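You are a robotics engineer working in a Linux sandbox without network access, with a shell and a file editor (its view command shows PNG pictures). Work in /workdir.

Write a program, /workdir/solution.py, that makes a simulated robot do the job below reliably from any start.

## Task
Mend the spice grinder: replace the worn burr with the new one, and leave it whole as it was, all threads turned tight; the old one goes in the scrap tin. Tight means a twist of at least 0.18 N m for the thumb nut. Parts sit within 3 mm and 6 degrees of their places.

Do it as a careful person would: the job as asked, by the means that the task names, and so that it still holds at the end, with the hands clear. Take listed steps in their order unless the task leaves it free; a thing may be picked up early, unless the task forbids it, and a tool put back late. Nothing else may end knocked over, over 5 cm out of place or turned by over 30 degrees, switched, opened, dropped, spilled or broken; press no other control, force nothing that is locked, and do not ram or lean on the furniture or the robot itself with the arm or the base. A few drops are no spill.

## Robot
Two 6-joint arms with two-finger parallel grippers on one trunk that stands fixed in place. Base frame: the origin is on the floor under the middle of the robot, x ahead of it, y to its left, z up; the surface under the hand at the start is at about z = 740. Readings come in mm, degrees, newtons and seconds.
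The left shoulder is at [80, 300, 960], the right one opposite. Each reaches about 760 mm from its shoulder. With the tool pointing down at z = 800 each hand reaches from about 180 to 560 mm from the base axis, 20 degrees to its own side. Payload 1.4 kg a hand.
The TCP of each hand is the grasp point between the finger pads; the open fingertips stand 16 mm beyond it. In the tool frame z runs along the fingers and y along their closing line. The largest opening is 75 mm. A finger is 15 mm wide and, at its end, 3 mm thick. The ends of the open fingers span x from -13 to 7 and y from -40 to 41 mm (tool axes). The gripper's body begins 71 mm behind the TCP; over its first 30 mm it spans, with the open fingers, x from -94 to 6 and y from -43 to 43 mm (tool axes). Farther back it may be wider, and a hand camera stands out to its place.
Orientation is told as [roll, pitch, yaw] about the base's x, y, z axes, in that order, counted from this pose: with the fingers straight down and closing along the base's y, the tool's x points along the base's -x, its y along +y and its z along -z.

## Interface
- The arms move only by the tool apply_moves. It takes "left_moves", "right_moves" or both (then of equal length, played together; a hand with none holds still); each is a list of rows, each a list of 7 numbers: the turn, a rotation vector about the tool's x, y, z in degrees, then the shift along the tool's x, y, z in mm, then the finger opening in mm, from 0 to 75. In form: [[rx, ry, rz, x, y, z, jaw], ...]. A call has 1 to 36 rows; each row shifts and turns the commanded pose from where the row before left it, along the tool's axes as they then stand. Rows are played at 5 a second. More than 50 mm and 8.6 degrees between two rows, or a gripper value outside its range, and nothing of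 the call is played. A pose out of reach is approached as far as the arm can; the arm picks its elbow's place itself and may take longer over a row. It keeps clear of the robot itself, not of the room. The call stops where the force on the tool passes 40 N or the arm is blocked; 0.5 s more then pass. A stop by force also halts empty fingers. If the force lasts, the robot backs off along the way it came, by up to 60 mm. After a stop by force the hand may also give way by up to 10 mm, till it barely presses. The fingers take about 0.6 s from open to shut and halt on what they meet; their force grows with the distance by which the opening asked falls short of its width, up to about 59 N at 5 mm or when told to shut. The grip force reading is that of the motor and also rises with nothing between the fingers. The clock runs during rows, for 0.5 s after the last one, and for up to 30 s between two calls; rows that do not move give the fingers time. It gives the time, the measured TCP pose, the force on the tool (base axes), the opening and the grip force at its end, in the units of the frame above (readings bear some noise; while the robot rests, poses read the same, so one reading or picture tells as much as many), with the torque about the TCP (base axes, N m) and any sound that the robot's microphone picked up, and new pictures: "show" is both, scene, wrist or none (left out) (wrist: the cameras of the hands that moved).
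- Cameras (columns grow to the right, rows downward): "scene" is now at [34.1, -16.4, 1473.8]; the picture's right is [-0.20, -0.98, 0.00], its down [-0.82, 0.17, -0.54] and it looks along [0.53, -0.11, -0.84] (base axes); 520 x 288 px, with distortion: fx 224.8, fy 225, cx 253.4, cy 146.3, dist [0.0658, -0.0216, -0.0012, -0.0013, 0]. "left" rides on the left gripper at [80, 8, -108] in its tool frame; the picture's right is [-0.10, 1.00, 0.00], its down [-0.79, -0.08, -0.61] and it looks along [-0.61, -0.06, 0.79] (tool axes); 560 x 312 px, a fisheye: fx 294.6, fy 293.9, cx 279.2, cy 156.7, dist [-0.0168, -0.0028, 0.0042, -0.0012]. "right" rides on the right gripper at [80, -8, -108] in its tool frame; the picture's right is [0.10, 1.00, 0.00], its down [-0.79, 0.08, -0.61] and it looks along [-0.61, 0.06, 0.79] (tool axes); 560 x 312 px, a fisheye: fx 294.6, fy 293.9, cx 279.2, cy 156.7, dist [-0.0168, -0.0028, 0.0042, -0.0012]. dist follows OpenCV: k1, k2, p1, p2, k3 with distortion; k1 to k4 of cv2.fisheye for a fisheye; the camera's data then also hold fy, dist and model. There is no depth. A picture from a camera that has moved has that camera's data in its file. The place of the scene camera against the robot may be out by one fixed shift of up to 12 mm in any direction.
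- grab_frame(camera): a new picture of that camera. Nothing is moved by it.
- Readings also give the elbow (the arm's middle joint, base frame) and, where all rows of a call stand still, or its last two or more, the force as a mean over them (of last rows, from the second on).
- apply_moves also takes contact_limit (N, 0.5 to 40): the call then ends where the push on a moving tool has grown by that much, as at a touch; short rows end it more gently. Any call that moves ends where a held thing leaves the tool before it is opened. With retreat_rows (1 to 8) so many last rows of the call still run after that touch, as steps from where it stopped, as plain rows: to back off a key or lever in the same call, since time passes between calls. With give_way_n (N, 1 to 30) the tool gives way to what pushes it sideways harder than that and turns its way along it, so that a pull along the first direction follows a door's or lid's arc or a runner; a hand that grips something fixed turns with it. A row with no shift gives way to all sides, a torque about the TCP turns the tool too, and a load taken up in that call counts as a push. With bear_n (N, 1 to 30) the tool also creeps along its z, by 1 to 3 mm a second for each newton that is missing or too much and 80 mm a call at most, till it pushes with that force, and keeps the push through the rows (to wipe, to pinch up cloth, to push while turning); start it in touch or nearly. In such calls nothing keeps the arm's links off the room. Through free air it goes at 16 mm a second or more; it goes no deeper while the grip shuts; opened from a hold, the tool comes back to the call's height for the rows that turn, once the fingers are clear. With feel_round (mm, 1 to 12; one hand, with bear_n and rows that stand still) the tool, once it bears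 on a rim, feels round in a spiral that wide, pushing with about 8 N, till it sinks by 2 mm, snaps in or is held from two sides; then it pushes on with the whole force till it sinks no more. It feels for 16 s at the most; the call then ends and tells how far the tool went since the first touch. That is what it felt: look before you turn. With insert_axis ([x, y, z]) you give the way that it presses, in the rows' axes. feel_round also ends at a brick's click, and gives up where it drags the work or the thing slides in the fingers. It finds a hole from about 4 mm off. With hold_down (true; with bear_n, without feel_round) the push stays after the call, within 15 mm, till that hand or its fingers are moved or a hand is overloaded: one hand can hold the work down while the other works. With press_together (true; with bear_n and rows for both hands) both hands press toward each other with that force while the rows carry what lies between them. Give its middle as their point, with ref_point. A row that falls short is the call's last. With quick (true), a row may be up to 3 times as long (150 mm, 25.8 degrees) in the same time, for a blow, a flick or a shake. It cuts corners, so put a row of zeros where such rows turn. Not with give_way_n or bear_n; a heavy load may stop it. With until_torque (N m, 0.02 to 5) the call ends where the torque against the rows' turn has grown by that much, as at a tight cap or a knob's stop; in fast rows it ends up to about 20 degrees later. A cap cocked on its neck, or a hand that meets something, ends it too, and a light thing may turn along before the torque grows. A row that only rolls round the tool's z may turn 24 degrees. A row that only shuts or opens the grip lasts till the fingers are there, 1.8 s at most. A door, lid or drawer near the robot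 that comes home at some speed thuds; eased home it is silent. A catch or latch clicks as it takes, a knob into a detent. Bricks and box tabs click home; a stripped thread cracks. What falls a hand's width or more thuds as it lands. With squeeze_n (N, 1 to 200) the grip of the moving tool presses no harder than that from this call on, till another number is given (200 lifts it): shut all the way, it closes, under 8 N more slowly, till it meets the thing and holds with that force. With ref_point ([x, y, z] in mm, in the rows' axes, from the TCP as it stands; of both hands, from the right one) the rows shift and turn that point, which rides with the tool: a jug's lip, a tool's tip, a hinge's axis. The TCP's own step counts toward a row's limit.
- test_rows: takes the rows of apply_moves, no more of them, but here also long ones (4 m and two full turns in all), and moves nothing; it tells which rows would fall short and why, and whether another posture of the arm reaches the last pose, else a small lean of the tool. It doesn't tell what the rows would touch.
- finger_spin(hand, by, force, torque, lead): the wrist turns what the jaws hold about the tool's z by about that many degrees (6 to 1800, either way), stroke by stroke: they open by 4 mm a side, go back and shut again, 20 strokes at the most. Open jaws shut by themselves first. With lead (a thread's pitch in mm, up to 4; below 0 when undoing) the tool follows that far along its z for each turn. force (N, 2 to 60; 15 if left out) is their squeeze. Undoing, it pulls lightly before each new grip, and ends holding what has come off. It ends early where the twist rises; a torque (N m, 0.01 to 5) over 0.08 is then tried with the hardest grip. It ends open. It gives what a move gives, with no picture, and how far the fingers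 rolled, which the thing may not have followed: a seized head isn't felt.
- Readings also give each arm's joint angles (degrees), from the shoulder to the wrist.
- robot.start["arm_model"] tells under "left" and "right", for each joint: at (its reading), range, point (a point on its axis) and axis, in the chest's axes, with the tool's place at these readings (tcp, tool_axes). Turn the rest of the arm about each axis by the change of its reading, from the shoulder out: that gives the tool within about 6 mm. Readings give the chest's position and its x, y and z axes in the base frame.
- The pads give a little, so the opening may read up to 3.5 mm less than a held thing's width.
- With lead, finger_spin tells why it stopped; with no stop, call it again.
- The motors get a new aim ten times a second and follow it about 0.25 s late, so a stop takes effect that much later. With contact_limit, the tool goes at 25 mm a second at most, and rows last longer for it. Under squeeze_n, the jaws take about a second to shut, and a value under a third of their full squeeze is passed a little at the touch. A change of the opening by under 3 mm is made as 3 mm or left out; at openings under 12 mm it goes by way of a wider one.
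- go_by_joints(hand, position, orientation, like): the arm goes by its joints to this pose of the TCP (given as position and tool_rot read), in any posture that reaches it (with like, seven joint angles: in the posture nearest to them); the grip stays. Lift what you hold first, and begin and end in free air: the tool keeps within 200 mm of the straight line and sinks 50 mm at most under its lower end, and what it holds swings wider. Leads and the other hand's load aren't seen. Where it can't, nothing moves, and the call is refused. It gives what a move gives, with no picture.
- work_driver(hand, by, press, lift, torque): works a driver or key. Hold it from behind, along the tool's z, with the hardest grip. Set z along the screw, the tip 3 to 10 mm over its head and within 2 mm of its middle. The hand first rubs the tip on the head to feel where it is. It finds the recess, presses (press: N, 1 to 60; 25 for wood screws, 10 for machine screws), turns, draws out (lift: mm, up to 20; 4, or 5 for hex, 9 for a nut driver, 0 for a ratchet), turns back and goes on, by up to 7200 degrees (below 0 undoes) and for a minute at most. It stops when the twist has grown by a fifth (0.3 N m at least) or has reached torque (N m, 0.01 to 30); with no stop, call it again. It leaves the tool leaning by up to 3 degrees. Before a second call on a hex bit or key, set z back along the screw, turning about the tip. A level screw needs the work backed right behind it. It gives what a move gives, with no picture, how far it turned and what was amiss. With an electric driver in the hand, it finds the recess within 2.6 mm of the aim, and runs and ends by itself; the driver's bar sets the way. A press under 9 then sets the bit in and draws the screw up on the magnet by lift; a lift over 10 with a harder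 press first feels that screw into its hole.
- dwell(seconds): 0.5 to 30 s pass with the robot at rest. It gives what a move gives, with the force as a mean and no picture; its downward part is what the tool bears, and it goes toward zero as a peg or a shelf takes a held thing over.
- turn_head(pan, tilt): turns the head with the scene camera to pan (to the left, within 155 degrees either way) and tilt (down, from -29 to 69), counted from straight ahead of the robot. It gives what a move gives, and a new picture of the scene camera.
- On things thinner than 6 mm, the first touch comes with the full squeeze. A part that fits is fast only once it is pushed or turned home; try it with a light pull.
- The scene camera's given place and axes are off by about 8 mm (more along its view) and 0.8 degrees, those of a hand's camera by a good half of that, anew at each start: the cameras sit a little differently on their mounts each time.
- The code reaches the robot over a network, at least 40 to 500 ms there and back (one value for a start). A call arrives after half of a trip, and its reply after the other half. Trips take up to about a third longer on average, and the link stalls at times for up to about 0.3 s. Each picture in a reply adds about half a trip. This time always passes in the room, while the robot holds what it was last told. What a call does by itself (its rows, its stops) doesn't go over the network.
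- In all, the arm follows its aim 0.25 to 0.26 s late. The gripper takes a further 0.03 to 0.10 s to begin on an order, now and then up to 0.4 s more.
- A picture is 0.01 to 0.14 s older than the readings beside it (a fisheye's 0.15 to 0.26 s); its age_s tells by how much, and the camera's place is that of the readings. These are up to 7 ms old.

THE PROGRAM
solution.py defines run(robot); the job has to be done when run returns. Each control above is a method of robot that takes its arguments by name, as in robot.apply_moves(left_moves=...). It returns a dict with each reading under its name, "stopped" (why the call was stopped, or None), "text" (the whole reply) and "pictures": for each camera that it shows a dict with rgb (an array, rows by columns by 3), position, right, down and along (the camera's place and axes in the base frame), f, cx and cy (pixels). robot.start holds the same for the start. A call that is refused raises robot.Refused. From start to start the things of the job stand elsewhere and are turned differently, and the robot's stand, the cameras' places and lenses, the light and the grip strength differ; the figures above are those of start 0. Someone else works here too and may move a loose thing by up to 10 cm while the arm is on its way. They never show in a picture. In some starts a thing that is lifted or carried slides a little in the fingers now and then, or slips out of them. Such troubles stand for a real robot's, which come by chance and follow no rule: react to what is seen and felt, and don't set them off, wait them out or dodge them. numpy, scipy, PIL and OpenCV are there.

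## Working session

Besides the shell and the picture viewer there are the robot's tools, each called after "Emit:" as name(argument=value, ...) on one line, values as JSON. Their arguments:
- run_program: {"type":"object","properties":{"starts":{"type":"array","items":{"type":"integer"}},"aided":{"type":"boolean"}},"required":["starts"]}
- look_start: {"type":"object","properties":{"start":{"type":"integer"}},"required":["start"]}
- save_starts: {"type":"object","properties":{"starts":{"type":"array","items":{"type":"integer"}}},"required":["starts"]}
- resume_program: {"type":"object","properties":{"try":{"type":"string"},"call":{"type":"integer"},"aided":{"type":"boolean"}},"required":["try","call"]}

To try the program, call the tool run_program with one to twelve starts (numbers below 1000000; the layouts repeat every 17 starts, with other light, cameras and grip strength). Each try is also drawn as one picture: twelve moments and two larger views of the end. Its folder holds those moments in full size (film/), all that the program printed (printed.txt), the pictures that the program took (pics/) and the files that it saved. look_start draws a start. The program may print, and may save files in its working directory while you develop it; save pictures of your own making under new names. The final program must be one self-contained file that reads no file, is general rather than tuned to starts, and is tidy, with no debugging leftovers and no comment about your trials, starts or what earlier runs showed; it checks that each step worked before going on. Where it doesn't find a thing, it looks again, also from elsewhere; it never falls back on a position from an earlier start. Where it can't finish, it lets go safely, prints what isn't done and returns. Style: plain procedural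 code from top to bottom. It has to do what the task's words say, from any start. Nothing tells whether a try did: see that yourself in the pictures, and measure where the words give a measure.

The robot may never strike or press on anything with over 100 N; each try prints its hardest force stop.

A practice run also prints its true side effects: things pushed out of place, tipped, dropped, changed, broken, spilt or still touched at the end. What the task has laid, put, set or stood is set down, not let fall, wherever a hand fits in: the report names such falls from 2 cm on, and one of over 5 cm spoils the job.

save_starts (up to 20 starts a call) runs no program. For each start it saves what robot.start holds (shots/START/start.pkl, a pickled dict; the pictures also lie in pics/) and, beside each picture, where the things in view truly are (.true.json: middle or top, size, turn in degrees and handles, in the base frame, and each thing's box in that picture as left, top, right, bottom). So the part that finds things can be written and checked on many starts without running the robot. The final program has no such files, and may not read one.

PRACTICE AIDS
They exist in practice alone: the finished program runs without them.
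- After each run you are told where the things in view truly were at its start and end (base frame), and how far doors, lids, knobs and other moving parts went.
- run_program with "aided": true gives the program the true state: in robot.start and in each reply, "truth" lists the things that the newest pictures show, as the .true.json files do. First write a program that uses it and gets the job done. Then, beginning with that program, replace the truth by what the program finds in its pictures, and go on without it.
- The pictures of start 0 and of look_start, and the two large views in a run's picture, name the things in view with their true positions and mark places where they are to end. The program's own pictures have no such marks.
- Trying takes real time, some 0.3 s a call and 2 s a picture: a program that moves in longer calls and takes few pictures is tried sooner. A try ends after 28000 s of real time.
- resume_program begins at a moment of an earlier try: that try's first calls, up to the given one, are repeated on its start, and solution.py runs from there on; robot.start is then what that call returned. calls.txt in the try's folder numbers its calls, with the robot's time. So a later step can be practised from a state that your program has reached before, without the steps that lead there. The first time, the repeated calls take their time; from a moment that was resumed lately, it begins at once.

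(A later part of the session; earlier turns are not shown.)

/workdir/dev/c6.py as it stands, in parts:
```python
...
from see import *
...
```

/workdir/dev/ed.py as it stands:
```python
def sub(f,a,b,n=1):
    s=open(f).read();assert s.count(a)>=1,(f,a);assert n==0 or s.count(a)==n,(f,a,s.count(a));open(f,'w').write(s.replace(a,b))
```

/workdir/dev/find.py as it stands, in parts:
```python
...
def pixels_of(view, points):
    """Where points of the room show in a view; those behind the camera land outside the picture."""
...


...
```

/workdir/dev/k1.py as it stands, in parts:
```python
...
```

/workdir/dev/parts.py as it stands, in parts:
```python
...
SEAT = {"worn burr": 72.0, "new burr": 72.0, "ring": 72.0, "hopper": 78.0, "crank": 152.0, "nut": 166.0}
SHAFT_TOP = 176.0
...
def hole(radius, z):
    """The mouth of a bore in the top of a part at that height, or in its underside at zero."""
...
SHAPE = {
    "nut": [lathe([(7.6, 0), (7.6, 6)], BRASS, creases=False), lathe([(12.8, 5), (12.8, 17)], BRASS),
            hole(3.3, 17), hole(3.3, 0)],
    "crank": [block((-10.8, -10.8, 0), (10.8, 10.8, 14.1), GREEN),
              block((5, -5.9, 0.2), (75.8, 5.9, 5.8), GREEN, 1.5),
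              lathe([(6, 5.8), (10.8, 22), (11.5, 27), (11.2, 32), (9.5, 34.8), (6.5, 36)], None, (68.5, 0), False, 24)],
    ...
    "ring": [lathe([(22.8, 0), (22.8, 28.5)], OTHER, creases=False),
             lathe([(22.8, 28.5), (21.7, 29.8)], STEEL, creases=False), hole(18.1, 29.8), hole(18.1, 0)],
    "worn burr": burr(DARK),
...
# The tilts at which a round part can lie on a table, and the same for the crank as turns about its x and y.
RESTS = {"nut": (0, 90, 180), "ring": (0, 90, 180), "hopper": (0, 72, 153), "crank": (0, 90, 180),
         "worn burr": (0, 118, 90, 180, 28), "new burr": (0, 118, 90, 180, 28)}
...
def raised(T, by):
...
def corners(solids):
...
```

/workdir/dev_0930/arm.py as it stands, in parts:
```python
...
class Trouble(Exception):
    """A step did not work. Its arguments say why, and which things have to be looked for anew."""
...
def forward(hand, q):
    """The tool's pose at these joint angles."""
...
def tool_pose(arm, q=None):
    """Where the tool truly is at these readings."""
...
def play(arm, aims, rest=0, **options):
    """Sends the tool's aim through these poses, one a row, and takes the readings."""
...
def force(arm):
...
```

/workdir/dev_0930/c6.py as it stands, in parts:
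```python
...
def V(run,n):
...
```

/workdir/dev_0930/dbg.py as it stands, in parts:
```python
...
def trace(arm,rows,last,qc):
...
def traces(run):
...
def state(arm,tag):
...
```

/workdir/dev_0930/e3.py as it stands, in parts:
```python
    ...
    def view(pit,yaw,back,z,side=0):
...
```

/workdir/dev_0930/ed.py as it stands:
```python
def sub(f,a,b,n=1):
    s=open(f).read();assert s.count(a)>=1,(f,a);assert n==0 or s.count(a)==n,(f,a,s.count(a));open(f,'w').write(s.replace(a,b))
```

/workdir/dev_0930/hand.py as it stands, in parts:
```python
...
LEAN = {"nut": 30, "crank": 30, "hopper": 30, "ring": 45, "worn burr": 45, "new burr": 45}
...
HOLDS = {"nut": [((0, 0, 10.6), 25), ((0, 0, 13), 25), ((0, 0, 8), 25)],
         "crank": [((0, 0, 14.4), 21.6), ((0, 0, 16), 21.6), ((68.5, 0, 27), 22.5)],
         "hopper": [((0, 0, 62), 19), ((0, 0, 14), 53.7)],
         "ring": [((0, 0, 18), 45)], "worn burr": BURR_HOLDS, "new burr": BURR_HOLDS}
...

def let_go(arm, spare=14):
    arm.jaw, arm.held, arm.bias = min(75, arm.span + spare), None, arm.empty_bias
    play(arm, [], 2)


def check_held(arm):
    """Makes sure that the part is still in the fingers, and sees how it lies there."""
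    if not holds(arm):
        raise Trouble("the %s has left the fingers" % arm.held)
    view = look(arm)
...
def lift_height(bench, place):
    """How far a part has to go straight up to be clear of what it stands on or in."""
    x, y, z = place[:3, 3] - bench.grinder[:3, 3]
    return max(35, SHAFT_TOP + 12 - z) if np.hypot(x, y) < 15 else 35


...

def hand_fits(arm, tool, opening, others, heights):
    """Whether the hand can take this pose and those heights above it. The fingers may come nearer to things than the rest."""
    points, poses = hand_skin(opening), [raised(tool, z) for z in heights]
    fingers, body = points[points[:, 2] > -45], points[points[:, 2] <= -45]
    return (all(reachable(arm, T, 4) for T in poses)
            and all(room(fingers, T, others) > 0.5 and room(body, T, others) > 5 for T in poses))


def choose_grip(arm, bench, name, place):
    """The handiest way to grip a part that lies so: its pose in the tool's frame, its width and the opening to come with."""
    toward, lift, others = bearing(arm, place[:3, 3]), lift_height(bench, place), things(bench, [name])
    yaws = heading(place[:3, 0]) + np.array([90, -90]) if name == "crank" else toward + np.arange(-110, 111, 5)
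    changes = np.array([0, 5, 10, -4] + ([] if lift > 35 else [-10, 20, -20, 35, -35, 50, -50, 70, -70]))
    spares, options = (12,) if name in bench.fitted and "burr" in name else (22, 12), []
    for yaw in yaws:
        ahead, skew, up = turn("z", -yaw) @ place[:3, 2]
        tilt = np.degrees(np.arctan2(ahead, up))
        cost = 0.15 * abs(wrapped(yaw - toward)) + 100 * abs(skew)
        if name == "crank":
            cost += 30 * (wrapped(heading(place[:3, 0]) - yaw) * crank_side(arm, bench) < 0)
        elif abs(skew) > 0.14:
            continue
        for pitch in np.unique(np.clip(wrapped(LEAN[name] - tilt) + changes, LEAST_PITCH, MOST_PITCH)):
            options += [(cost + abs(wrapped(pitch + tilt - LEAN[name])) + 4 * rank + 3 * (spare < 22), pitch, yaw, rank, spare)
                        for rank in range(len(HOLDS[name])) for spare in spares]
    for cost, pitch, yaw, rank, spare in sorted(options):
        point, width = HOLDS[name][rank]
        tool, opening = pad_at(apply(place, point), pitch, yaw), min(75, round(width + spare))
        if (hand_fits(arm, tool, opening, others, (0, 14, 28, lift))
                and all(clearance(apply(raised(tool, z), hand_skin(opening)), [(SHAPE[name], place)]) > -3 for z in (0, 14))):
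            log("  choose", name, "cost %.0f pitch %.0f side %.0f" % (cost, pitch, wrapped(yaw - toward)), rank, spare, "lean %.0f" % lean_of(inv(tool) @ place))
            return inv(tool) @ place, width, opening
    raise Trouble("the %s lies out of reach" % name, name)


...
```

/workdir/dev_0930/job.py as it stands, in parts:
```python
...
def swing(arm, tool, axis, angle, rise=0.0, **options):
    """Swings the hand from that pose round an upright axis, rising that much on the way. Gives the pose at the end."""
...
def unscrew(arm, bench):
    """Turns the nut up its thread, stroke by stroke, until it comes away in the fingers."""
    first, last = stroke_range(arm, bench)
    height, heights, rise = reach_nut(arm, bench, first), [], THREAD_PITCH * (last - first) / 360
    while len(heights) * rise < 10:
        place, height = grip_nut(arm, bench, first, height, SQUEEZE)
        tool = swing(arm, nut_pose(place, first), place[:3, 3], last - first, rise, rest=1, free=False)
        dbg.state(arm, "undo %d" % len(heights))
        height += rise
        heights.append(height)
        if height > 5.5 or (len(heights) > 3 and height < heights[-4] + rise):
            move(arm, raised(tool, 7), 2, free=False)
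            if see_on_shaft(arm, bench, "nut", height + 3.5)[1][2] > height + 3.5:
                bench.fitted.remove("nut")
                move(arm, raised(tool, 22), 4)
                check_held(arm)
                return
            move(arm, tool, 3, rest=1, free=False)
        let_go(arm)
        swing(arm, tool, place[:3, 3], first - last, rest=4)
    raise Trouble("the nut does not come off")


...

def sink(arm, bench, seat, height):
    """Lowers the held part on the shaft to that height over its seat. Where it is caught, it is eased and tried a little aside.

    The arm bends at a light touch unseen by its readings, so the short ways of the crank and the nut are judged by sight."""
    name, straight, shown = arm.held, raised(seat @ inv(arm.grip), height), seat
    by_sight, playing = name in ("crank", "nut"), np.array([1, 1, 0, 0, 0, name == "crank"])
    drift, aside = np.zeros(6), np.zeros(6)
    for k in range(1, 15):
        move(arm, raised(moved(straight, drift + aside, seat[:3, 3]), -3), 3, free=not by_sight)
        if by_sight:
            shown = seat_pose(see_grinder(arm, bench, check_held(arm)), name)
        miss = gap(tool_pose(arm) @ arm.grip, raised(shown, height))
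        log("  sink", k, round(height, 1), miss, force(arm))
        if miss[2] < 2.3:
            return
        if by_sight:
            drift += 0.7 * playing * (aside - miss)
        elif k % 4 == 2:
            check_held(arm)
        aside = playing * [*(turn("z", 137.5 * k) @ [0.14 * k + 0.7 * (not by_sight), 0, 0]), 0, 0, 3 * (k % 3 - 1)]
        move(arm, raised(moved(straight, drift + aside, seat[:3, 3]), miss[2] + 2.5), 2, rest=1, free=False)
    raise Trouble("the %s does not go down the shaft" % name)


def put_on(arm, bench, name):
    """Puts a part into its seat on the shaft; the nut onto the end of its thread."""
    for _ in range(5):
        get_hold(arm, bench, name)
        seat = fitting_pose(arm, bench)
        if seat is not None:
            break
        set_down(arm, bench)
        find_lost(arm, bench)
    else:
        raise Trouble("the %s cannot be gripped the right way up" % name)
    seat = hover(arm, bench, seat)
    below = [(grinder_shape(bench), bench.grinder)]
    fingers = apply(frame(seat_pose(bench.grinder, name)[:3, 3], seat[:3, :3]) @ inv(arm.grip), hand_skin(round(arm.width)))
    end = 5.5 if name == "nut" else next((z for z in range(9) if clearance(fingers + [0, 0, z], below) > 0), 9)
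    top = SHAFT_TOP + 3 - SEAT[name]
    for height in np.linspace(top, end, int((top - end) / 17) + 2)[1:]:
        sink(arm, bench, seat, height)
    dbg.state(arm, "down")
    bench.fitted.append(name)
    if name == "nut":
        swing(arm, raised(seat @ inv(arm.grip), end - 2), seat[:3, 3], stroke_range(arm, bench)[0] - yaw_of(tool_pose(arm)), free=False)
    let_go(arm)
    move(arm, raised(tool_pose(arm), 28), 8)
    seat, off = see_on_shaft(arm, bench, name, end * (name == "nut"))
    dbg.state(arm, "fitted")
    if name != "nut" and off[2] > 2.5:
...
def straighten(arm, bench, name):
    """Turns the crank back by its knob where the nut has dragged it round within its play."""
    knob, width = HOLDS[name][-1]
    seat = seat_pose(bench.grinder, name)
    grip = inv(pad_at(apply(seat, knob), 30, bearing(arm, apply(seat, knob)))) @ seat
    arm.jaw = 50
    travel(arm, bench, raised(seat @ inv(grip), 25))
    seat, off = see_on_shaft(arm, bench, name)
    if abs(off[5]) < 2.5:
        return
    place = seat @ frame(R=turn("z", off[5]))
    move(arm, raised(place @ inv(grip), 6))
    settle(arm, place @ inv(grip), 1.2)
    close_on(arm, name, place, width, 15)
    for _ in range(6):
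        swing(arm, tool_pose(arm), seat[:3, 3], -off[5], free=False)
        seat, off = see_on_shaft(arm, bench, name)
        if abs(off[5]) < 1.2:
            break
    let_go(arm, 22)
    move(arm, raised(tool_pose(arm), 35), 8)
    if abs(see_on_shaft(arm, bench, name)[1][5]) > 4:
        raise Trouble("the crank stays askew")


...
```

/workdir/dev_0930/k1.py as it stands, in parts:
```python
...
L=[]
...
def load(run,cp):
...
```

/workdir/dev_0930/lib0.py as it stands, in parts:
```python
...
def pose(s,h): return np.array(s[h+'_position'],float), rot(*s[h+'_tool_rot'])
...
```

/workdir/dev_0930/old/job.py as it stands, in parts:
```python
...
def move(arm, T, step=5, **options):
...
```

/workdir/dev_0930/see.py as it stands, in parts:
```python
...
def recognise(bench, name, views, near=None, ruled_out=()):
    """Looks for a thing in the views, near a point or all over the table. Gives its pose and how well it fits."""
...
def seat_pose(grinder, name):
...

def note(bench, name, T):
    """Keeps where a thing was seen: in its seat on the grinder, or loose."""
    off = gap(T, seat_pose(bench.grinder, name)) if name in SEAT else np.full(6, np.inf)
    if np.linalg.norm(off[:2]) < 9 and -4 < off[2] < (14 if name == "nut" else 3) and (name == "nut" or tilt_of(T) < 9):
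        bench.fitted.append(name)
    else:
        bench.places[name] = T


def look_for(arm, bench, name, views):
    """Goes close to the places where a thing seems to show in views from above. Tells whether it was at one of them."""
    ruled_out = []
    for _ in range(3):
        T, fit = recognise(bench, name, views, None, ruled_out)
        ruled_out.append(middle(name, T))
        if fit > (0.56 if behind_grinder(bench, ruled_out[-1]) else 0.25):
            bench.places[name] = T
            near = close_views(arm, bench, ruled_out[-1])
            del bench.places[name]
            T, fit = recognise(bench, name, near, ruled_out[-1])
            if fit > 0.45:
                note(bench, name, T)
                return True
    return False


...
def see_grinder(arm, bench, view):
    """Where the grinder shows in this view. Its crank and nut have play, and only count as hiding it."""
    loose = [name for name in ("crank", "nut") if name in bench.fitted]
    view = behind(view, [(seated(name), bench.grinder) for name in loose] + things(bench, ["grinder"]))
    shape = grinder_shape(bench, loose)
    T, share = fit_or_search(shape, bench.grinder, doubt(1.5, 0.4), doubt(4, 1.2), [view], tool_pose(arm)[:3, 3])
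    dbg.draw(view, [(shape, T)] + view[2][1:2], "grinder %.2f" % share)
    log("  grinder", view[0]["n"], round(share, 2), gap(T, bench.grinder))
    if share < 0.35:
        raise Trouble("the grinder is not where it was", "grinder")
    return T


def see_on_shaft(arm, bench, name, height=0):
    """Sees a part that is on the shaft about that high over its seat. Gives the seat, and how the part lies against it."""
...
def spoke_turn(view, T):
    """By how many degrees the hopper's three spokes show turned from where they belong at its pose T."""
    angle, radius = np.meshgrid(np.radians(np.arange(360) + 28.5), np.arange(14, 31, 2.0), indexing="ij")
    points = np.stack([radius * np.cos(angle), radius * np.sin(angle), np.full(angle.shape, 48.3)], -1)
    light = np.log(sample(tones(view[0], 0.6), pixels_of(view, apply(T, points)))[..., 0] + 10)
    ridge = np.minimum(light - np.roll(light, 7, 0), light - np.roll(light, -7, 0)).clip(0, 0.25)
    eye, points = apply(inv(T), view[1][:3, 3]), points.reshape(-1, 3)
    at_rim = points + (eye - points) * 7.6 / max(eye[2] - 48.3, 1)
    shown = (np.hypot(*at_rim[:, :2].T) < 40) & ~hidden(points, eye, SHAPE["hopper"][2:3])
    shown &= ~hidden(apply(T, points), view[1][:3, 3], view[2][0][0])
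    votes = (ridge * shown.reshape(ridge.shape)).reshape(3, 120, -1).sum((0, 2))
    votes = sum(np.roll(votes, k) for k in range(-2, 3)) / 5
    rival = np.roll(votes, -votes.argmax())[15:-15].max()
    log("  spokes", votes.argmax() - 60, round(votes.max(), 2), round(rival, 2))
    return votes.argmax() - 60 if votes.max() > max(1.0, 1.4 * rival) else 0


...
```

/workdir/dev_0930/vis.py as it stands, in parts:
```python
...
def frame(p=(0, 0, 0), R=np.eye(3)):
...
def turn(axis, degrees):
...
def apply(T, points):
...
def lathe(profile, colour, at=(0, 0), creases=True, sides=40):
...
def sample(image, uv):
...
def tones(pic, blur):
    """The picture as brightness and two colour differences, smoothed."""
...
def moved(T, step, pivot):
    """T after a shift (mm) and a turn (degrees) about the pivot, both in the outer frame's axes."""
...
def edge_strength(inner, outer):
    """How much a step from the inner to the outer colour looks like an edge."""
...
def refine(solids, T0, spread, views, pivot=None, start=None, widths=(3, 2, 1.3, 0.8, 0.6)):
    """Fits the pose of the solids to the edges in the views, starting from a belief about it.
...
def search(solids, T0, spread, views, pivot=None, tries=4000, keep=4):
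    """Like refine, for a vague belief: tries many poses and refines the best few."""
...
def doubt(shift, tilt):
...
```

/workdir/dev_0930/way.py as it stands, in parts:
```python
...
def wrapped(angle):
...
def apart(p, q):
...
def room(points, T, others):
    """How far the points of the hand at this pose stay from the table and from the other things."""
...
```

```bash
cd /workdir/dev; cat > e_tmp.py <<'EOF'
from ed import sub
sub('parts.py','''hole(18.1, 29.8), hole(18.1, 0)],''','''hole(18.1, 29.8), hole(18.1, 0),
             lathe([(13, 21), (13, 22)], None)],''')
sub('parts.py','"ring": (0, 90, 180), "hopper"','"ring": (0, 90), "hopper"')
sub('see.py','''def look_for(arm''','''def waist_edge(T, view):
    """How clearly the narrow waist of the ring, which lies near its top, shows through its mouth at this pose."""
    T = refine(SHAPE["ring"], T, doubt(2.5, 1), [view])[0]
    eye, waist = apply(inv(T), view[1][:3, 3]), corners(SHAPE["ring"][-1:])
    at_mouth = waist + (eye - waist) * (8.3 / (eye[2] - 21.5) if eye[2] > 21.5 else 21.5 / (21.5 - eye[2]))
    waist = waist[np.hypot(*at_mouth[:, :2].T) < 16.5]
    if len(waist) < 8:
        return 0.0
    across = sample(tones(view[0], 0.6), pixels_of(view, apply(T, [waist * [k, k, 1] for k in np.arange(0.75, 1.26, 0.05)])))
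    return edge_strength(across[:-4], across[4:]).mean(1).max() ** 2


def ring_way_up(T, views):
    """The ring's outside looks the same either way up. Gives the one of its two poses that the waist speaks for."""
    both = T, T @ frame([0, 0, 29.8], turn("x", 180))
    log("  waist", [[round(waist_edge(P, view), 2) for view in views] for P in both])
    return max(both, key=lambda P: sum(waist_edge(P, view) for view in views))


def look_for(arm''')
sub('see.py','''                note(bench, name, T)
''','''                note(bench, name, T)
                if name == "ring" and name in bench.places:
                    bench.places[name] = ring_way_up(T, near)
''')
EOF
python3 e_tmp.py; python3 k1.py 37 05 ring 88 89 90 91 | sed 's/np.float64//g' | tail -13; cat > k4.py <<'EOF'
from k1 import *
for s,cp,ns,near in ((37,'05',(66,67,68),(459,-331,763)),(37,'05',(80,81,82),(465,-330,763)),(39,'07',(82,83,84),(318,3,755)),(37,'05',(89,90,93),(443,-325,755))):
    run='/workdir/runs/018_start%d'%s;arm,bench=load(run,cp);bench.places.pop('ring',None)
    views=[V(run,n) for n in ns];L.clear();T,fit=recognise(bench,'ring',views,np.array(near,float));P=ring_way_up(T,views)
    print('\n'.join(L[:4]+L[-2:]).replace('np.float64',''),P[:3,2])
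EOF
python3 k4.py
```

```text
    try 0.53 -> share 0.25 all 0.39 [ 696.33 -141.44  762.51] [-0.35  0.94 -0.02]
    try 0.41 -> share 0.27 all 0.41 [ 693.16 -143.23  761.86] [-0.35  0.94  0.  ]
    try 0.34 -> share 0.66 all 0.65 [ 437.8  -324.78  740.64] [ 0.02 -0.01  1.  ]
    try 0.31 -> share 0.28 all 0.40 [ 702.5  -129.08  761.91] [-0.86  0.5   0.04]
    try 0.29 -> share 0.37 all 0.32 [ 686.34 -198.19  764.18] [-0.02 -1.    0.04]
    try 0.26 -> share 0.30 all 0.38 [ 605.75 -191.13  835.72] [-0.75  0.67 -0.02]
    try 0.24 -> share 0.23 all 0.38 [ 700.94 -140.43  761.69] [-0.6   0.8   0.01]
    try 0.23 -> share 0.29 all 0.39 [ 698.11 -182.93  759.96] [-0.99 -0.16  0.03]
    try 0.22 -> share 0.35 all 0.45 [ 425.24 -316.57  759.92] [ 0.81 -0.58  0.08]
    try 0.21 -> share 0.32 all 0.36 [ 610.04 -194.68  836.22] [-0.36  0.93 -0.06]
    try 0.17 -> share 0.23 all 0.29 [ 666.06 -197.43  761.34] [-0.34  0.94  0.03]
    try 0.17 -> share 0.35 all 0.45 [ 426.87 -313.6   760.11] [ 0.72 -0.69  0.02]
  recognise ring 0.65 [ 437.8  -324.78  740.64] [ 0.02 -0.01  1.  ] -2 8.952626466751099
    try 0.31 -> share 0.61 all 0.67 [ 447.3 -335.5  760.8] [ 0.89  0.45 -0.01]
    try 0.28 -> share 0.60 all 0.67 [ 447.24 -335.51  760.79] [ 0.89  0.45 -0.01]
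    try 0.17 -> share 0.61 all 0.67 [ 447.24 -335.48  760.77] [ 0.89  0.45 -0.01]
    try 0.15 -> share 0.61 all 0.67 [ 447.22 -335.48  760.77] [ 0.89  0.45 -0.01]
  recognise ring 0.67 [ 447.3 -335.5  760.8] [ 0.89  0.45 -0.01] 27
  waist [[0.0, np.float32(0.76), np.float32(0.72)], [0.0, np.float32(0.21), np.float32(0.22)]] [ 0.89  0.45 -0.01]
    try 0.22 -> share 0.59 all 0.66 [ 452.86 -337.6   761.69] [ 0.92  0.38 -0.02]
    try 0.21 -> share 0.49 all 0.59 [ 454.08 -336.86  760.37] [0.89 0.44 0.08]
    try 0.18 -> share 0.59 all 0.66 [ 452.79 -337.59  761.7 ] [ 0.92  0.38 -0.02]
    try 0.16 -> share 0.59 all 0.66 [ 452.84 -337.59  761.7 ] [ 0.92  0.38 -0.02]
  recognise ring 0.66 [ 452.79 -337.59  761.7 ] [ 0.92  0.38 -0.02] 22
  waist [[0.0, np.float32(0.68), np.float32(0.71)], [np.float32(0.04), np.float32(0.2), np.float32(0.25)]] [ 0.92  0.38 -0.02]
    try 0.33 -> share 0.53 all 0.69 [318.19   3.54 741.54] [0.02 0.   1.  ]
    try 0.29 -> share 0.53 all 0.69 [318.12   3.57 741.55] [0.02 0.   1.  ]
    try 0.10 -> share 0.25 all 0.39 [302.7   -0.32 758.59] [ 0.97  0.23 -0.07]
    try 0.10 -> share 0.25 all 0.38 [307.08 -13.52 759.38] [ 0.49  0.87 -0.01]
  recognise ring 0.69 [318.12   3.57 741.55] [0.02 0.   1.  ] 0
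  waist [[np.float32(0.75), np.float32(0.82), np.float32(0.78)], [np.float32(0.08), np.float32(0.5), np.float32(0.82)]] [0.02 0.   1.  ]
    try 0.38 -> share 0.70 all 0.70 [ 438.89 -324.62  738.9 ] [ 0.02 -0.02  1.  ]
    try 0.37 -> share 0.70 all 0.70 [ 438.88 -324.62  738.93] [ 0.02 -0.02  1.  ]
    try 0.20 -> share 0.34 all 0.43 [ 426.09 -313.09  761.94] [ 0.64 -0.77 -0.03]
    try 0.20 -> share 0.35 all 0.43 [ 426.35 -312.62  761.81] [ 0.62 -0.79 -0.02]
  recognise ring 0.7 [ 438.88 -324.62  738.93] [ 0.02 -0.02  1.  ] -8
  waist [[np.float32(0.5), np.float32(0.45), np.float32(0.63)], [np.float32(0.08), np.float32(0.1), np.float32(0.07)]] [ 0.02 -0.02  1.  ]
```

```bash
cd /workdir/dev; cat > e_tmp.py <<'EOF'
from ed import sub
sub('see.py','''    """How clearly the narrow waist of the ring, which lies near its top, shows through its mouth at this pose."""''',
'''    """Above zero where the ring's narrow waist shows through its mouth at this pose, below zero where it fails to."""''')
sub('see.py','.T) < 16.5]','.T) < 15]')
sub('see.py','.mean(1).max() ** 2','.mean(1).max() - 0.67')
sub('see.py','[[round(waist_edge(P, view), 2) for view in views] for P in both]','np.array([[waist_edge(P, view) for view in views] for P in both]).tolist()')
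sub('see.py','''    if share < 0.35:
        raise Trouble("the grinder is not where it was", "grinder")''','''    if share < 0.35 or apart(T[:3, 3], bench.grinder[:3, 3]) > 8:
        raise Trouble("the grinder is not where it was", "grinder")''')
sub('see.py','''    """By how many degrees the hopper's three spokes show turned from where they belong at its pose T."""''',
'''    """By how many degrees the hopper's three spokes show turned from where they belong at its pose T, if that is clear."""''')
sub('see.py','''    return votes.argmax() - 60 if votes.max() > max(1.0, 1.4 * rival) else 0''',
'''    return votes.argmax() - 60 if votes.max() > max(1.0, 1.4 * rival) and abs(votes.argmax() - 60) > 4 else 0''')
sub('hand.py','''def let_go(arm, spare=14):
    arm.jaw, arm.held, arm.bias = min(75, arm.span + spare), None, arm.empty_bias
    play(arm, [], 2)
''','''def let_go(arm, spare=14):
    """Opens the fingers by that much, or by less where their backs meet something that they would drag along."""
    arm.jaw, arm.held, arm.bias = min(75, arm.span + spare), None, arm.empty_bias
    play(arm, [], 2)
    if arm.width < arm.jaw - 2:
        log("  fingers blocked", arm.width, arm.jaw)
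        arm.jaw = max(arm.width - 4, arm.span + 4)
        play(arm, [], 2)
''')
sub('hand.py','if np.hypot(x, y) < 15 else 35','if np.hypot(x, y) < 25 else 35')
sub('hand.py','''def hand_fits(arm, tool, opening, others, heights):
    """Whether the hand can take this pose and those heights above it. The fingers may come nearer to things than the rest."""''',
'''def hand_fits(arm, tool, opening, others, heights, margin):
    """Whether the hand can take this pose and those heights above it. The fingers may come nearer to things than the margin."""''')
sub('hand.py','room(body, T, others) > 5 for','room(body, T, others) > margin for')
sub('hand.py','''            options += [(cost + abs(wrapped(pitch + tilt - LEAN[name])) + 4 * rank + 3 * (spare < 22), pitch, yaw, rank, spare)
                        for rank in range(len(HOLDS[name])) for spare in spares]
    for cost, pitch, yaw, rank, spare in sorted(options):''','''            misfit = abs(wrapped(pitch + tilt - LEAN[name]))
            options += [(cost + misfit + 4 * rank + 3 * (spare < 22) - margin, pitch, yaw, rank, spare, margin)
                        for rank in range(len(HOLDS[name])) for spare in spares for margin in ((5,) if lift > 35 else (5, 16))]
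    for cost, pitch, yaw, rank, spare, margin in sorted(options):''')
sub('hand.py','others, (0, 14, 28, lift))','others, (0, 14, 28, lift), margin)')
sub('hand.py','rank, spare, "lean','rank, spare, margin, "lean')
s=open('job.py').read()
a=s.index('def sink(');b=s.index('def put_on(')
s=s[:a]+'''def sink(arm, bench, seat, end):
    """Lowers the held part on the shaft to that height over its seat. Where it is caught, it is eased and tried a little aside.

    The arm bends at a light touch unseen by its readings, so the close fits are judged by sight."""
    name, top, straight = arm.held, SHAFT_TOP + 3 - SEAT[arm.held], seat @ inv(arm.grip)
    playing, drift = np.array([1, 1, 0, 0, 0, name == "crank"]), np.zeros(6)
    for height in np.linspace(top, end, int((top - end) / 17) + 2)[1:]:
        by_sight, aside = name in ("ring", "crank", "nut") and height < 20, np.zeros(6)
        for k in range(1, 15):
            move(arm, raised(moved(straight, drift + aside, seat[:3, 3]), height - 3), 3, free=not by_sight)
            miss = gap(tool_pose(arm) @ arm.grip, raised(seat, height))
            if by_sight or miss[2] > 2.3:
                shown = frame(seat_pose(see_grinder(arm, bench, check_held(arm)), name)[:3, 3], seat[:3, :3])
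                miss = gap(tool_pose(arm) @ arm.grip, raised(shown, height))
                drift += 0.7 * playing * (aside - miss)
            log("  sink", k, round(height, 1), miss, force(arm), drift)
            if miss[2] < (0.65 + 0.07 * k if name == "nut" else 2.3):
                break
            aside = playing * [*(turn("z", 137.5 * k) @ [0.14 * k + 0.5 * (not by_sight), 0, 0]), 0, 0, 3 * (k % 3 - 1)]
            move(arm, raised(moved(straight, drift + aside, seat[:3, 3]), height + miss[2] + 2.5), 2, rest=1, free=False)
        else:
            raise Trouble("the %s does not go down the shaft" % name)


'''+s[b:]
open('job.py','w').write(s)
sub('job.py','''    top = SHAFT_TOP + 3 - SEAT[name]
    for height in np.linspace(top, end, int((top - end) / 17) + 2)[1:]:
        sink(arm, bench, seat, height)
''','''    sink(arm, bench, seat, end)
''')
sub('job.py','''    let_go(arm)
    move(arm, raised(tool_pose(arm), 28), 8)''','''    let_go(arm, 7 if name == "new burr" else 14)
    move(arm, raised(tool_pose(arm), 28), 8)''')
sub('job.py','''    for _ in range(6):
        swing(arm, tool_pose(arm), seat[:3, 3], -off[5], free=False)
        seat, off = see_on_shaft(arm, bench, name)
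        if abs(off[5]) < 1.2:
            break
''','''    tool, pulled = tool_pose(arm), 0
    while abs(off[5]) > 1.5 and pulled < 20:
        tool, pulled = swing(arm, tool, seat[:3, 3], -np.clip(off[5], -4, 4), free=False), pulled + min(abs(off[5]), 4)
        seat, off = see_on_shaft(arm, bench, name)
        dbg.state(arm, "pulled %.0f" % pulled)
    move(arm, tool_pose(arm), rest=1, free=False)
''')
EOF
python3 e_tmp.py; python3 k4.py | grep waist; grep -n "sink [2-9]" ../runs/01[78]_start*/log.txt | awk '{print $1,$3,$4}' | sed 's/.*runs.//;s/.log.txt:[0-9]*://' | awk '{a[$1" "$3]=$2} END{for(k in a) print k,a[k]}' | sort
```

```text
  waist [[0.0, 0.19218623638153076, 0.1672682762145996], [0.0, -0.27323710918426514, -0.20318201184272766]] [ 0.89  0.45 -0.01]
  waist [[0.0, 0.1422770619392395, 0.17030459642410278], [-0.5209373235702515, -0.254561185836792, -0.20846712589263916]] [ 0.92  0.38 -0.02]
  waist [[0.19263321161270142, 0.23527634143829346, 0.2023789882659912], [-0.4594402313232422, -0.013517618179321289, 0.2509804368019104]] [0.02 0.   1.  ]
  waist [[-0.0330544114112854, -0.11935639381408691, 0.10215556621551514], [-0.4943946301937103, -0.4078637957572937, -0.46995115280151367]] [ 0.02 -0.02  1.  ]
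017_start19 0.0 9
017_start19 16.8 2
017_start22 0.0 3
017_start24 5.5 3
017_start24 73.3 2
017_start24 90.2 8
017_start26 0.0 5
017_start26 5.5 2
017_start30 0.0 5
017_start30 77.3 9
017_start32 0.0 5
018_start35 0.0 3
018_start38 0.0 2
018_start39 0.0 3
018_start40 5.5 2
018_start42 5.5 2
018_start42 67.3 2
018_start45 0.0 5
018_start46 0.0 9
018_start47 0.0 9
018_start47 15.3 5
018_start47 77.3 2
018_start47 91.7 2
018_start50 77.0 7
```

```bash
cd /workdir/dev; cat > e_tmp.py <<'EOF'
from ed import sub
s=open('see.py').read()
a=s.index('    eye, waist = apply(inv(T), view[1][:3, 3])');b=s.index('def ring_way_up')
s=s[:a]+'''    eye = apply(inv(T), view[1][:3, 3])
    circles = np.array([corners(SHAPE["ring"][-1:]) * [k, k, 1] for k in np.linspace(0.8, 1.2, 9)])
    at_mouth = circles + (eye - circles) * (8.3 / (eye[2] - 21.5) if eye[2] > 21.5 else 21.5 / (21.5 - eye[2]))
    circles = circles[:, (np.hypot(at_mouth[..., 0], at_mouth[..., 1]) < 16.8).all(0)]
    if circles.shape[1] < 8:
        return 0.0
    across = sample(tones(view[0], 0.6), pixels_of(view, apply(T, circles)))
    return edge_strength(across[:-4], across[4:]).mean(1).max() - 0.67


'''+s[b:]
open('see.py','w').write(s)
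sub('see.py','for P in both]).tolist()','for P in both]).round(2).tolist()')
EOF
python3 e_tmp.py; python3 k4.py | grep waist; cd ../runs; for r in 017_start* 018_start*; do awk -v r=$r '/===== 09/{p=9} /===== 10/{p=10} /===== 11/{p=11} /on shaft crank/{sub(/\]/,"");if(p==9)a=$NF; if(p==11&&b=="")b=$NF} p==10&&/net/{n=$7;k++} END{if(b!="")print r,a,b,n,k}' $r/log.txt; done; grep "net" 018_start40/log.txt | tail -22 | cut -c1-170; python3 - <<'EOF'
import pickle
for n in range(129,147):
    d=pickle.load(open('018_start40/v%03d.pkl'%n,'rb'))
    print(n,[(x['name'][-5:],x['yaw']) for x in (d['truth'] or []) if 'nut' in x['name'] or 'crank' in x['name'] or 'base' in x['name']])
EOF
```

```text
  waist [[0.0, 0.2, 0.18], [0.0, -0.27, -0.2]] [ 0.89  0.45 -0.01]
  waist [[0.0, 0.15, 0.17], [-0.51, -0.3, -0.19]] [ 0.92  0.38 -0.02]
  waist [[0.1899999976158142, 0.23999999463558197, 0.20000000298023224], [-0.4300000071525574, -0.12999999523162842, 0.18000000715255737]] [0.02 0.   1.  ]
  waist [[-0.03999999910593033, -0.12999999523162842, 0.10000000149011612], [-0.5299999713897705, -0.5299999713897705, -0.4699999988079071]] [ 0.02 -0.02  1.  ]
017_start19 -1.1 -3. 0.34 107
017_start22 -3.88 -2.23 0.29 46
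017_start24 -0.75 -2.32 0.29 51
017_start26 -0.62 2.32 0.28 48
017_start28 -0.2 -1.16 0.28 49
017_start30 0.32 -4.08 0.28 45
017_start32 -0.37 -0.56 0.33 49
017_start33 -0.38 -4.31 0.29 43
018_start35 -2.21 -0.22 0.43 49
018_start38 -0.2 -0.1 0.33 48
018_start40 -2.16 -7.04 0.29 42
018_start41 -0.14 -1.2 0.26 54
018_start42 -1.4 -3.83 0.28 55
018_start44 -0.17 -2.39 0.31 44
018_start45 -0.31 -1.96 0.27 43
018_start46 -0.22 0.75 0.28 47
018_start47 0.11 -3.26 0.27 48
018_start50 -0.74 -5.12 0.27 47
1110.0 screw 11 left 80 net -0.06 w 24.9 24.1 F [-2.82, -0.85, 0.35] T [-0.13, -0.09, 0.04]  base [453, -232, 828] y-95 t0 | nut [460, -233, 915] y163 t0
1113.6 screw 11 left 0 net 0.03 w 24.9 26.6 F [-4.91, -2.6, -0.43] T [-0.02, 0.13, 0.1]  base [453, -232, 828] y-95 t0 | nut [460, -233, 915] y84 t0
1125.2 screw 12 left 150 net -0.01 w 24.9 24.6 F [4.67, -0.5, 2.23] T [-0.04, -0.16, 0.08]  base [453, -232, 828] y-95 t0 | nut [460, -233, 915] y63 t0
1127.2 screw 12 left 130 net -0.05 w 24.9 24.3 F [4.49, -0.21, 2.55] T [-0.1, 0.0, 0.05]  base [453, -232, 828] y-95 t0 | nut [460, -233, 915] y42 t0
1129.1 screw 12 left 110 net -0.01 w 24.9 24.2 F [4.5, -0.06, 2.13] T [-0.12, -0.1, 0.09]  base [453, -232, 828] y-95 t0 | nut [460, -233, 915] y22 t0
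1131.1 screw 12 left 90 net -0.03 w 24.9 24.9 F [3.86, 0.32, 2.29] T [-0.23, -0.02, 0.08]  base [453, -232, 828] y-95 t0 | nut [460, -233, 915] y2 t0
1133.0 screw 12 left 70 net -0.00 w 24.9 24.7 F [-4.72, -1.35, -0.54] T [-0.27, 0.05, 0.09]  base [453, -232, 828] y-95 t0 | nut [460, -233, 915] y-18 t0
1135.0 screw 12 left 50 net -0.00 w 24.9 24.0 F [-4.86, -1.93, -0.1] T [-0.18, 0.16, 0.08]  base [453, -232, 828] y-95 t0 | nut [460, -233, 915] y-38 t0
1137.0 screw 12 left 30 net 0.03 w 24.9 24.4 F [-4.61, -2.44, -0.24] T [-0.14, 0.22, 0.11]  base [453, -232, 828] y-95 t0 | nut [460, -233, 915] y-58 t0
1138.9 screw 12 left 10 net -0.00 w 24.9 24.2 F [-5.01, -1.92, -0.34] T [-0.04, 0.3, 0.07]  base [453, -232, 828] y-95 t0 | nut [460, -233, 915] y-78 t0
1140.7 screw 12 left 0 net 0.01 w 24.6 24.5 F [-4.41, -2.74, -0.1] T [0.04, 0.34, 0.08]  base [453, -232, 828] y-95 t0 | nut [460, -233, 915] y-88 t0
1154.8 screw 13 left 150 net -0.00 w 25.2 23.8 F [5.12, -0.76, 0.95] T [0.02, -0.14, 0.09]  base [453, -232, 828] y-95 t0 | nut [460, -233, 915] y-109 t0
1156.8 screw 13 left 130 net 0.17 w 25.2 24.6 F [4.69, -0.83, 1.18] T [-0.05, -0.2, 0.26]  base [453, -232, 828] y-95 t0 | nut [460, -233, 915] y-128 t0
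1158.3 screw 13 left 123 net 0.11 w 24.9 24.3 F [4.33, -0.44, 1.7] T [-0.1, -0.1, 0.21]  base [453, -232, 828] y-95 t0 | nut [460, -233, 915] y-136 t0
1159.9 screw 13 left 116 net 0.20 w 24.9 24.1 F [4.05, -0.78, 1.57] T [-0.07, -0.13, 0.3]  base [453, -232, 828] y-95 t0 | nut [460, -233, 914] y-142 t0
1161.5 screw 13 left 109 net 0.14 w 25.2 23.8 F [4.82, -0.45, 1.79] T [-0.05, -0.01, 0.24]  base [453, -232, 828] y-95 t0 | nut [460, -233, 914] y-147 t0
1163.0 screw 13 left 102 net 0.13 w 24.9 23.7 F [5.29, -0.19, 1.11] T [-0.05, -0.01, 0.24]  base [453, -232, 828] y-95 t0 | nut [460, -233, 914] y-147 t0
1165.1 screw 13 left 95 net 0.06 w 24.6 25.3 F [5.42, -0.01, 1.21] T [-0.09, -0.03, 0.17]  base [453, -232, 828] y-95 t0 | nut [460, -233, 914] y-148 t0
1167.0 screw 13 left 75 net 0.22 w 24.6 24.8 F [-2.05, -1.82, -2.17] T [-0.05, -0.11, 0.32]  base [453, -232, 828] y-95 t0 | nut [460, -233, 914] y-166 t0
1168.6 screw 13 left 68 net 0.21 w 24.9 25.2 F [-4.28, -2.45, -2.79] T [-0.05, -0.07, 0.3]  base [453, -232, 828] y-95 t0 | nut [460, -233, 914] y-172 t0
1170.2 screw 13 left 61 net 0.29 w 24.6 25.2 F [-4.52, -2.75, -3.16] T [-0.11, -0.04, 0.37]  base [453, -232, 828] y-95 t0 | nut [460, -233, 914] y-176 t0
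1171.8 screw 13 left 54 net 0.29 w 24.9 25.7 F [-4.25, -3.24, -2.99] T [-0.04, -0.04, 0.37]  base [453, -232, 828] y-95 t0 | nut [460, -233, 914] y-179 t0
129 [(' base', -95.0), ('crank', -94.0), ('b nut', 84.0)]
130 [(' base', -95.0), ('crank', -94.0), ('b nut', -89.0)]
131 [(' base', -95.0), ('crank', -102.0), ('b nut', -179.0)]
132 [(' base', -95.0), ('crank', -102.0), ('b nut', -179.0)]
133 [(' base', -95.0), ('crank', -101.0), ('b nut', -178.0)]
134 [(' base', -95.0), ('crank', -101.0), ('b nut', -178.0)]
135 [(' base', -95.0), ('crank', -100.0), ('b nut', -178.0)]
136 [(' base', -95.0), ('crank', -100.0), ('b nut', -178.0)]
137 [(' base', -95.0), ('crank', -100.0), ('b nut', -178.0)]
138 [(' base', -95.0), ('crank', -100.0), ('b nut', -178.0)]
139 [(' base', -95.0), ('crank', -100.0), ('b nut', -178.0)]
140 [(' base', -95.0), ('crank', -99.0), ('b nut', -178.0)]
141 [(' base', -95.0), ('crank', -99.0), ('b nut', -177.0)]
142 [(' base', -95.0), ('crank', -99.0), ('b nut', -177.0)]
143 [(' base', -95.0), ('crank', -99.0), ('b nut', -177.0)]
144 [(' base', -95.0), ('crank', -99.0), ('b nut', -177.0)]
145 [(' base', -95.0), ('crank', -98.0), ('b nut', -177.0)]
146 [(' base', -95.0), ('crank', -98.0), ('b nut', -177.0)]
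```

```bash
cd /workdir/runs; python3 - <<'EOF'
import re,glob,numpy as np
for f in sorted(glob.glob('01[78]_start*/log.txt')):
    R=[]
    for l in open(f):
        m=re.search(r'screw (\d+) left (-?\d+) net (-?[\d.]+).*nut \[.*\] y(-?\d+)',l)
        if m: R.append((int(m[1]),float(m[3]),int(m[4])))
    if not R: continue
    y=np.degrees(np.unwrap(np.radians([r[2] for r in R])));y=y-y[-1]
    print(f[4:11],' '.join('%d:%.2f'%(a,r[1]) for a,r in zip(y,R) if a<115))
EOF
```

```text
start19 95:-0.01 74:-0.01 54:0.03 34:0.14 24:-0.00 12:0.24 6:0.30 0:0.34
start22 100:-0.02 82:-0.05 63:0.01 44:-0.05 24:0.08 18:0.14 11:0.21 6:0.25 0:0.29
start24 114:-0.05 95:-0.01 75:0.01 56:-0.01 41:0.07 23:0.22 19:0.14 18:0.11 18:0.03 6:0.29 0:0.29
start26 104:0.00 83:-0.02 63:-0.02 44:0.02 25:0.18 18:0.20 12:0.24 5:0.24 0:0.28
start28 100:0.01 80:0.04 60:-0.04 40:0.00 24:0.12 17:0.18 11:0.20 5:0.27 0:0.28
start30 107:0.01 87:-0.01 69:-0.03 50:0.02 31:0.14 29:0.05 18:0.17 12:0.22 6:0.27 0:0.28
start32 98:0.01 78:-0.01 69:-0.01 49:0.01 29:0.13 23:0.13 20:0.11 20:0.03 6:0.31 0:0.33
start33 106:0.01 86:-0.01 66:0.02 46:0.04 34:0.06 16:0.22 11:0.23 6:0.27 0:0.29
start35 107:-0.01 89:-0.08 69:0.01 50:0.05 32:0.15 26:0.18 21:0.20 5:0.24 0:0.43
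start38 114:-0.02 94:-0.01 74:0.01 54:0.02 34:0.12 28:0.15 6:0.29 0:0.33
start40 101:-0.00 91:0.01 70:-0.00 50:0.17 43:0.11 36:0.20 32:0.14 32:0.13 30:0.06 13:0.22 7:0.21 3:0.29 0:0.29
start41 105:-0.01 85:-0.03 65:0.04 44:0.01 25:0.19 10:0.16 10:0.20 6:0.25 0:0.26
start42 106:0.00 101:-0.03 81:-0.05 61:-0.04 41:-0.03 23:0.15 21:0.11 19:0.13 12:0.23 6:0.29 0:0.28
start44 107:0.01 88:-0.01 69:-0.01 46:-0.01 26:0.11 19:0.16 13:0.21 6:0.25 0:0.31
start45 103:0.01 83:0.05 64:0.03 44:0.03 25:0.17 18:0.21 12:0.22 5:0.30 0:0.27
start46 101:0.04 80:-0.00 69:0.04 49:-0.03 31:0.09 23:0.15 19:0.16 18:0.08 18:0.15 12:0.22 6:0.27 0:0.28
start47 114:0.00 93:0.01 73:0.00 53:0.00 34:0.17 27:0.17 7:0.28 0:0.27
start50 108:0.06 89:0.04 69:0.02 49:0.02 30:0.11 24:0.16 17:0.20 13:0.14 12:0.08 12:0.09 9:0.19 4:0.25 0:0.27
```

```bash
cd /workdir/dev; cat > k5.py <<'EOF'
from k1 import *
for run in sorted(glob.glob('/workdir/runs/01[3-8]_start*')):
    if not os.path.exists(run+'/trace.pkl'): continue
    tr=dbg.traces(run)
    for i,t in enumerate(tr):
        if 'left the tool' in t['text'] or 'slid' in t['text']:
            print(run[-11:],t['t'],t['ctx'].get('step'),'stop at',forward('right',t['q'])[:3,3].round(),'from',forward('right',tr[i-1]['q'])[:3,3].round(),len(t['rows']),re.findall(r'row \d+',t['text'])[:1],re.findall(r'sound[^\n]*',t['text']))
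EOF
python3 k5.py
```

```text
013_start14 351.3 off crank stop at [ 402. -274.  844.] from [ 495. -133.  951.] 20 ['row 13'] []
/013_start8 536.4 on new burr stop at [ 605. -536.  793.] from [ 602. -536.  759.] 8 ['row 7'] []
017_start26 540.7 05 worn burr stop at [ 477. -150.  874.] from [ 476. -151.  847.] 7 ['row 7'] []
017_start26 768.5 08 hopper stop at [336. -41. 857.] from [332. -44. 820.] 8 ['row 8'] []
017_start30 983.4 10 nut stop at [ 491. -109.  988.] from [ 482. -115.  947.] 3 ['row 3'] []
017_start30 1045.3 10 nut stop at [ 415. -250. 1020.] from [ 445. -133.  941.] 16 ['row 7'] []
018_start37 507.9 04 ring stop at [ 441. -344.  929.] from [ 518. -192.  962.] 21 ['row 11'] []
018_start37 569.2 04 ring stop at [ 465. -325.  808.] from [ 464. -325.  770.] 9 ['row 9'] []
018_start44 410.4 02 crank stop at [343. -16. 808.] from [ 437. -205.  951.] 34 ['row 29'] []
018_start50 748.6 08 hopper stop at [ 533. -499.  860.] from [ 518. -493.  835.] 5 ['row 5'] []
```

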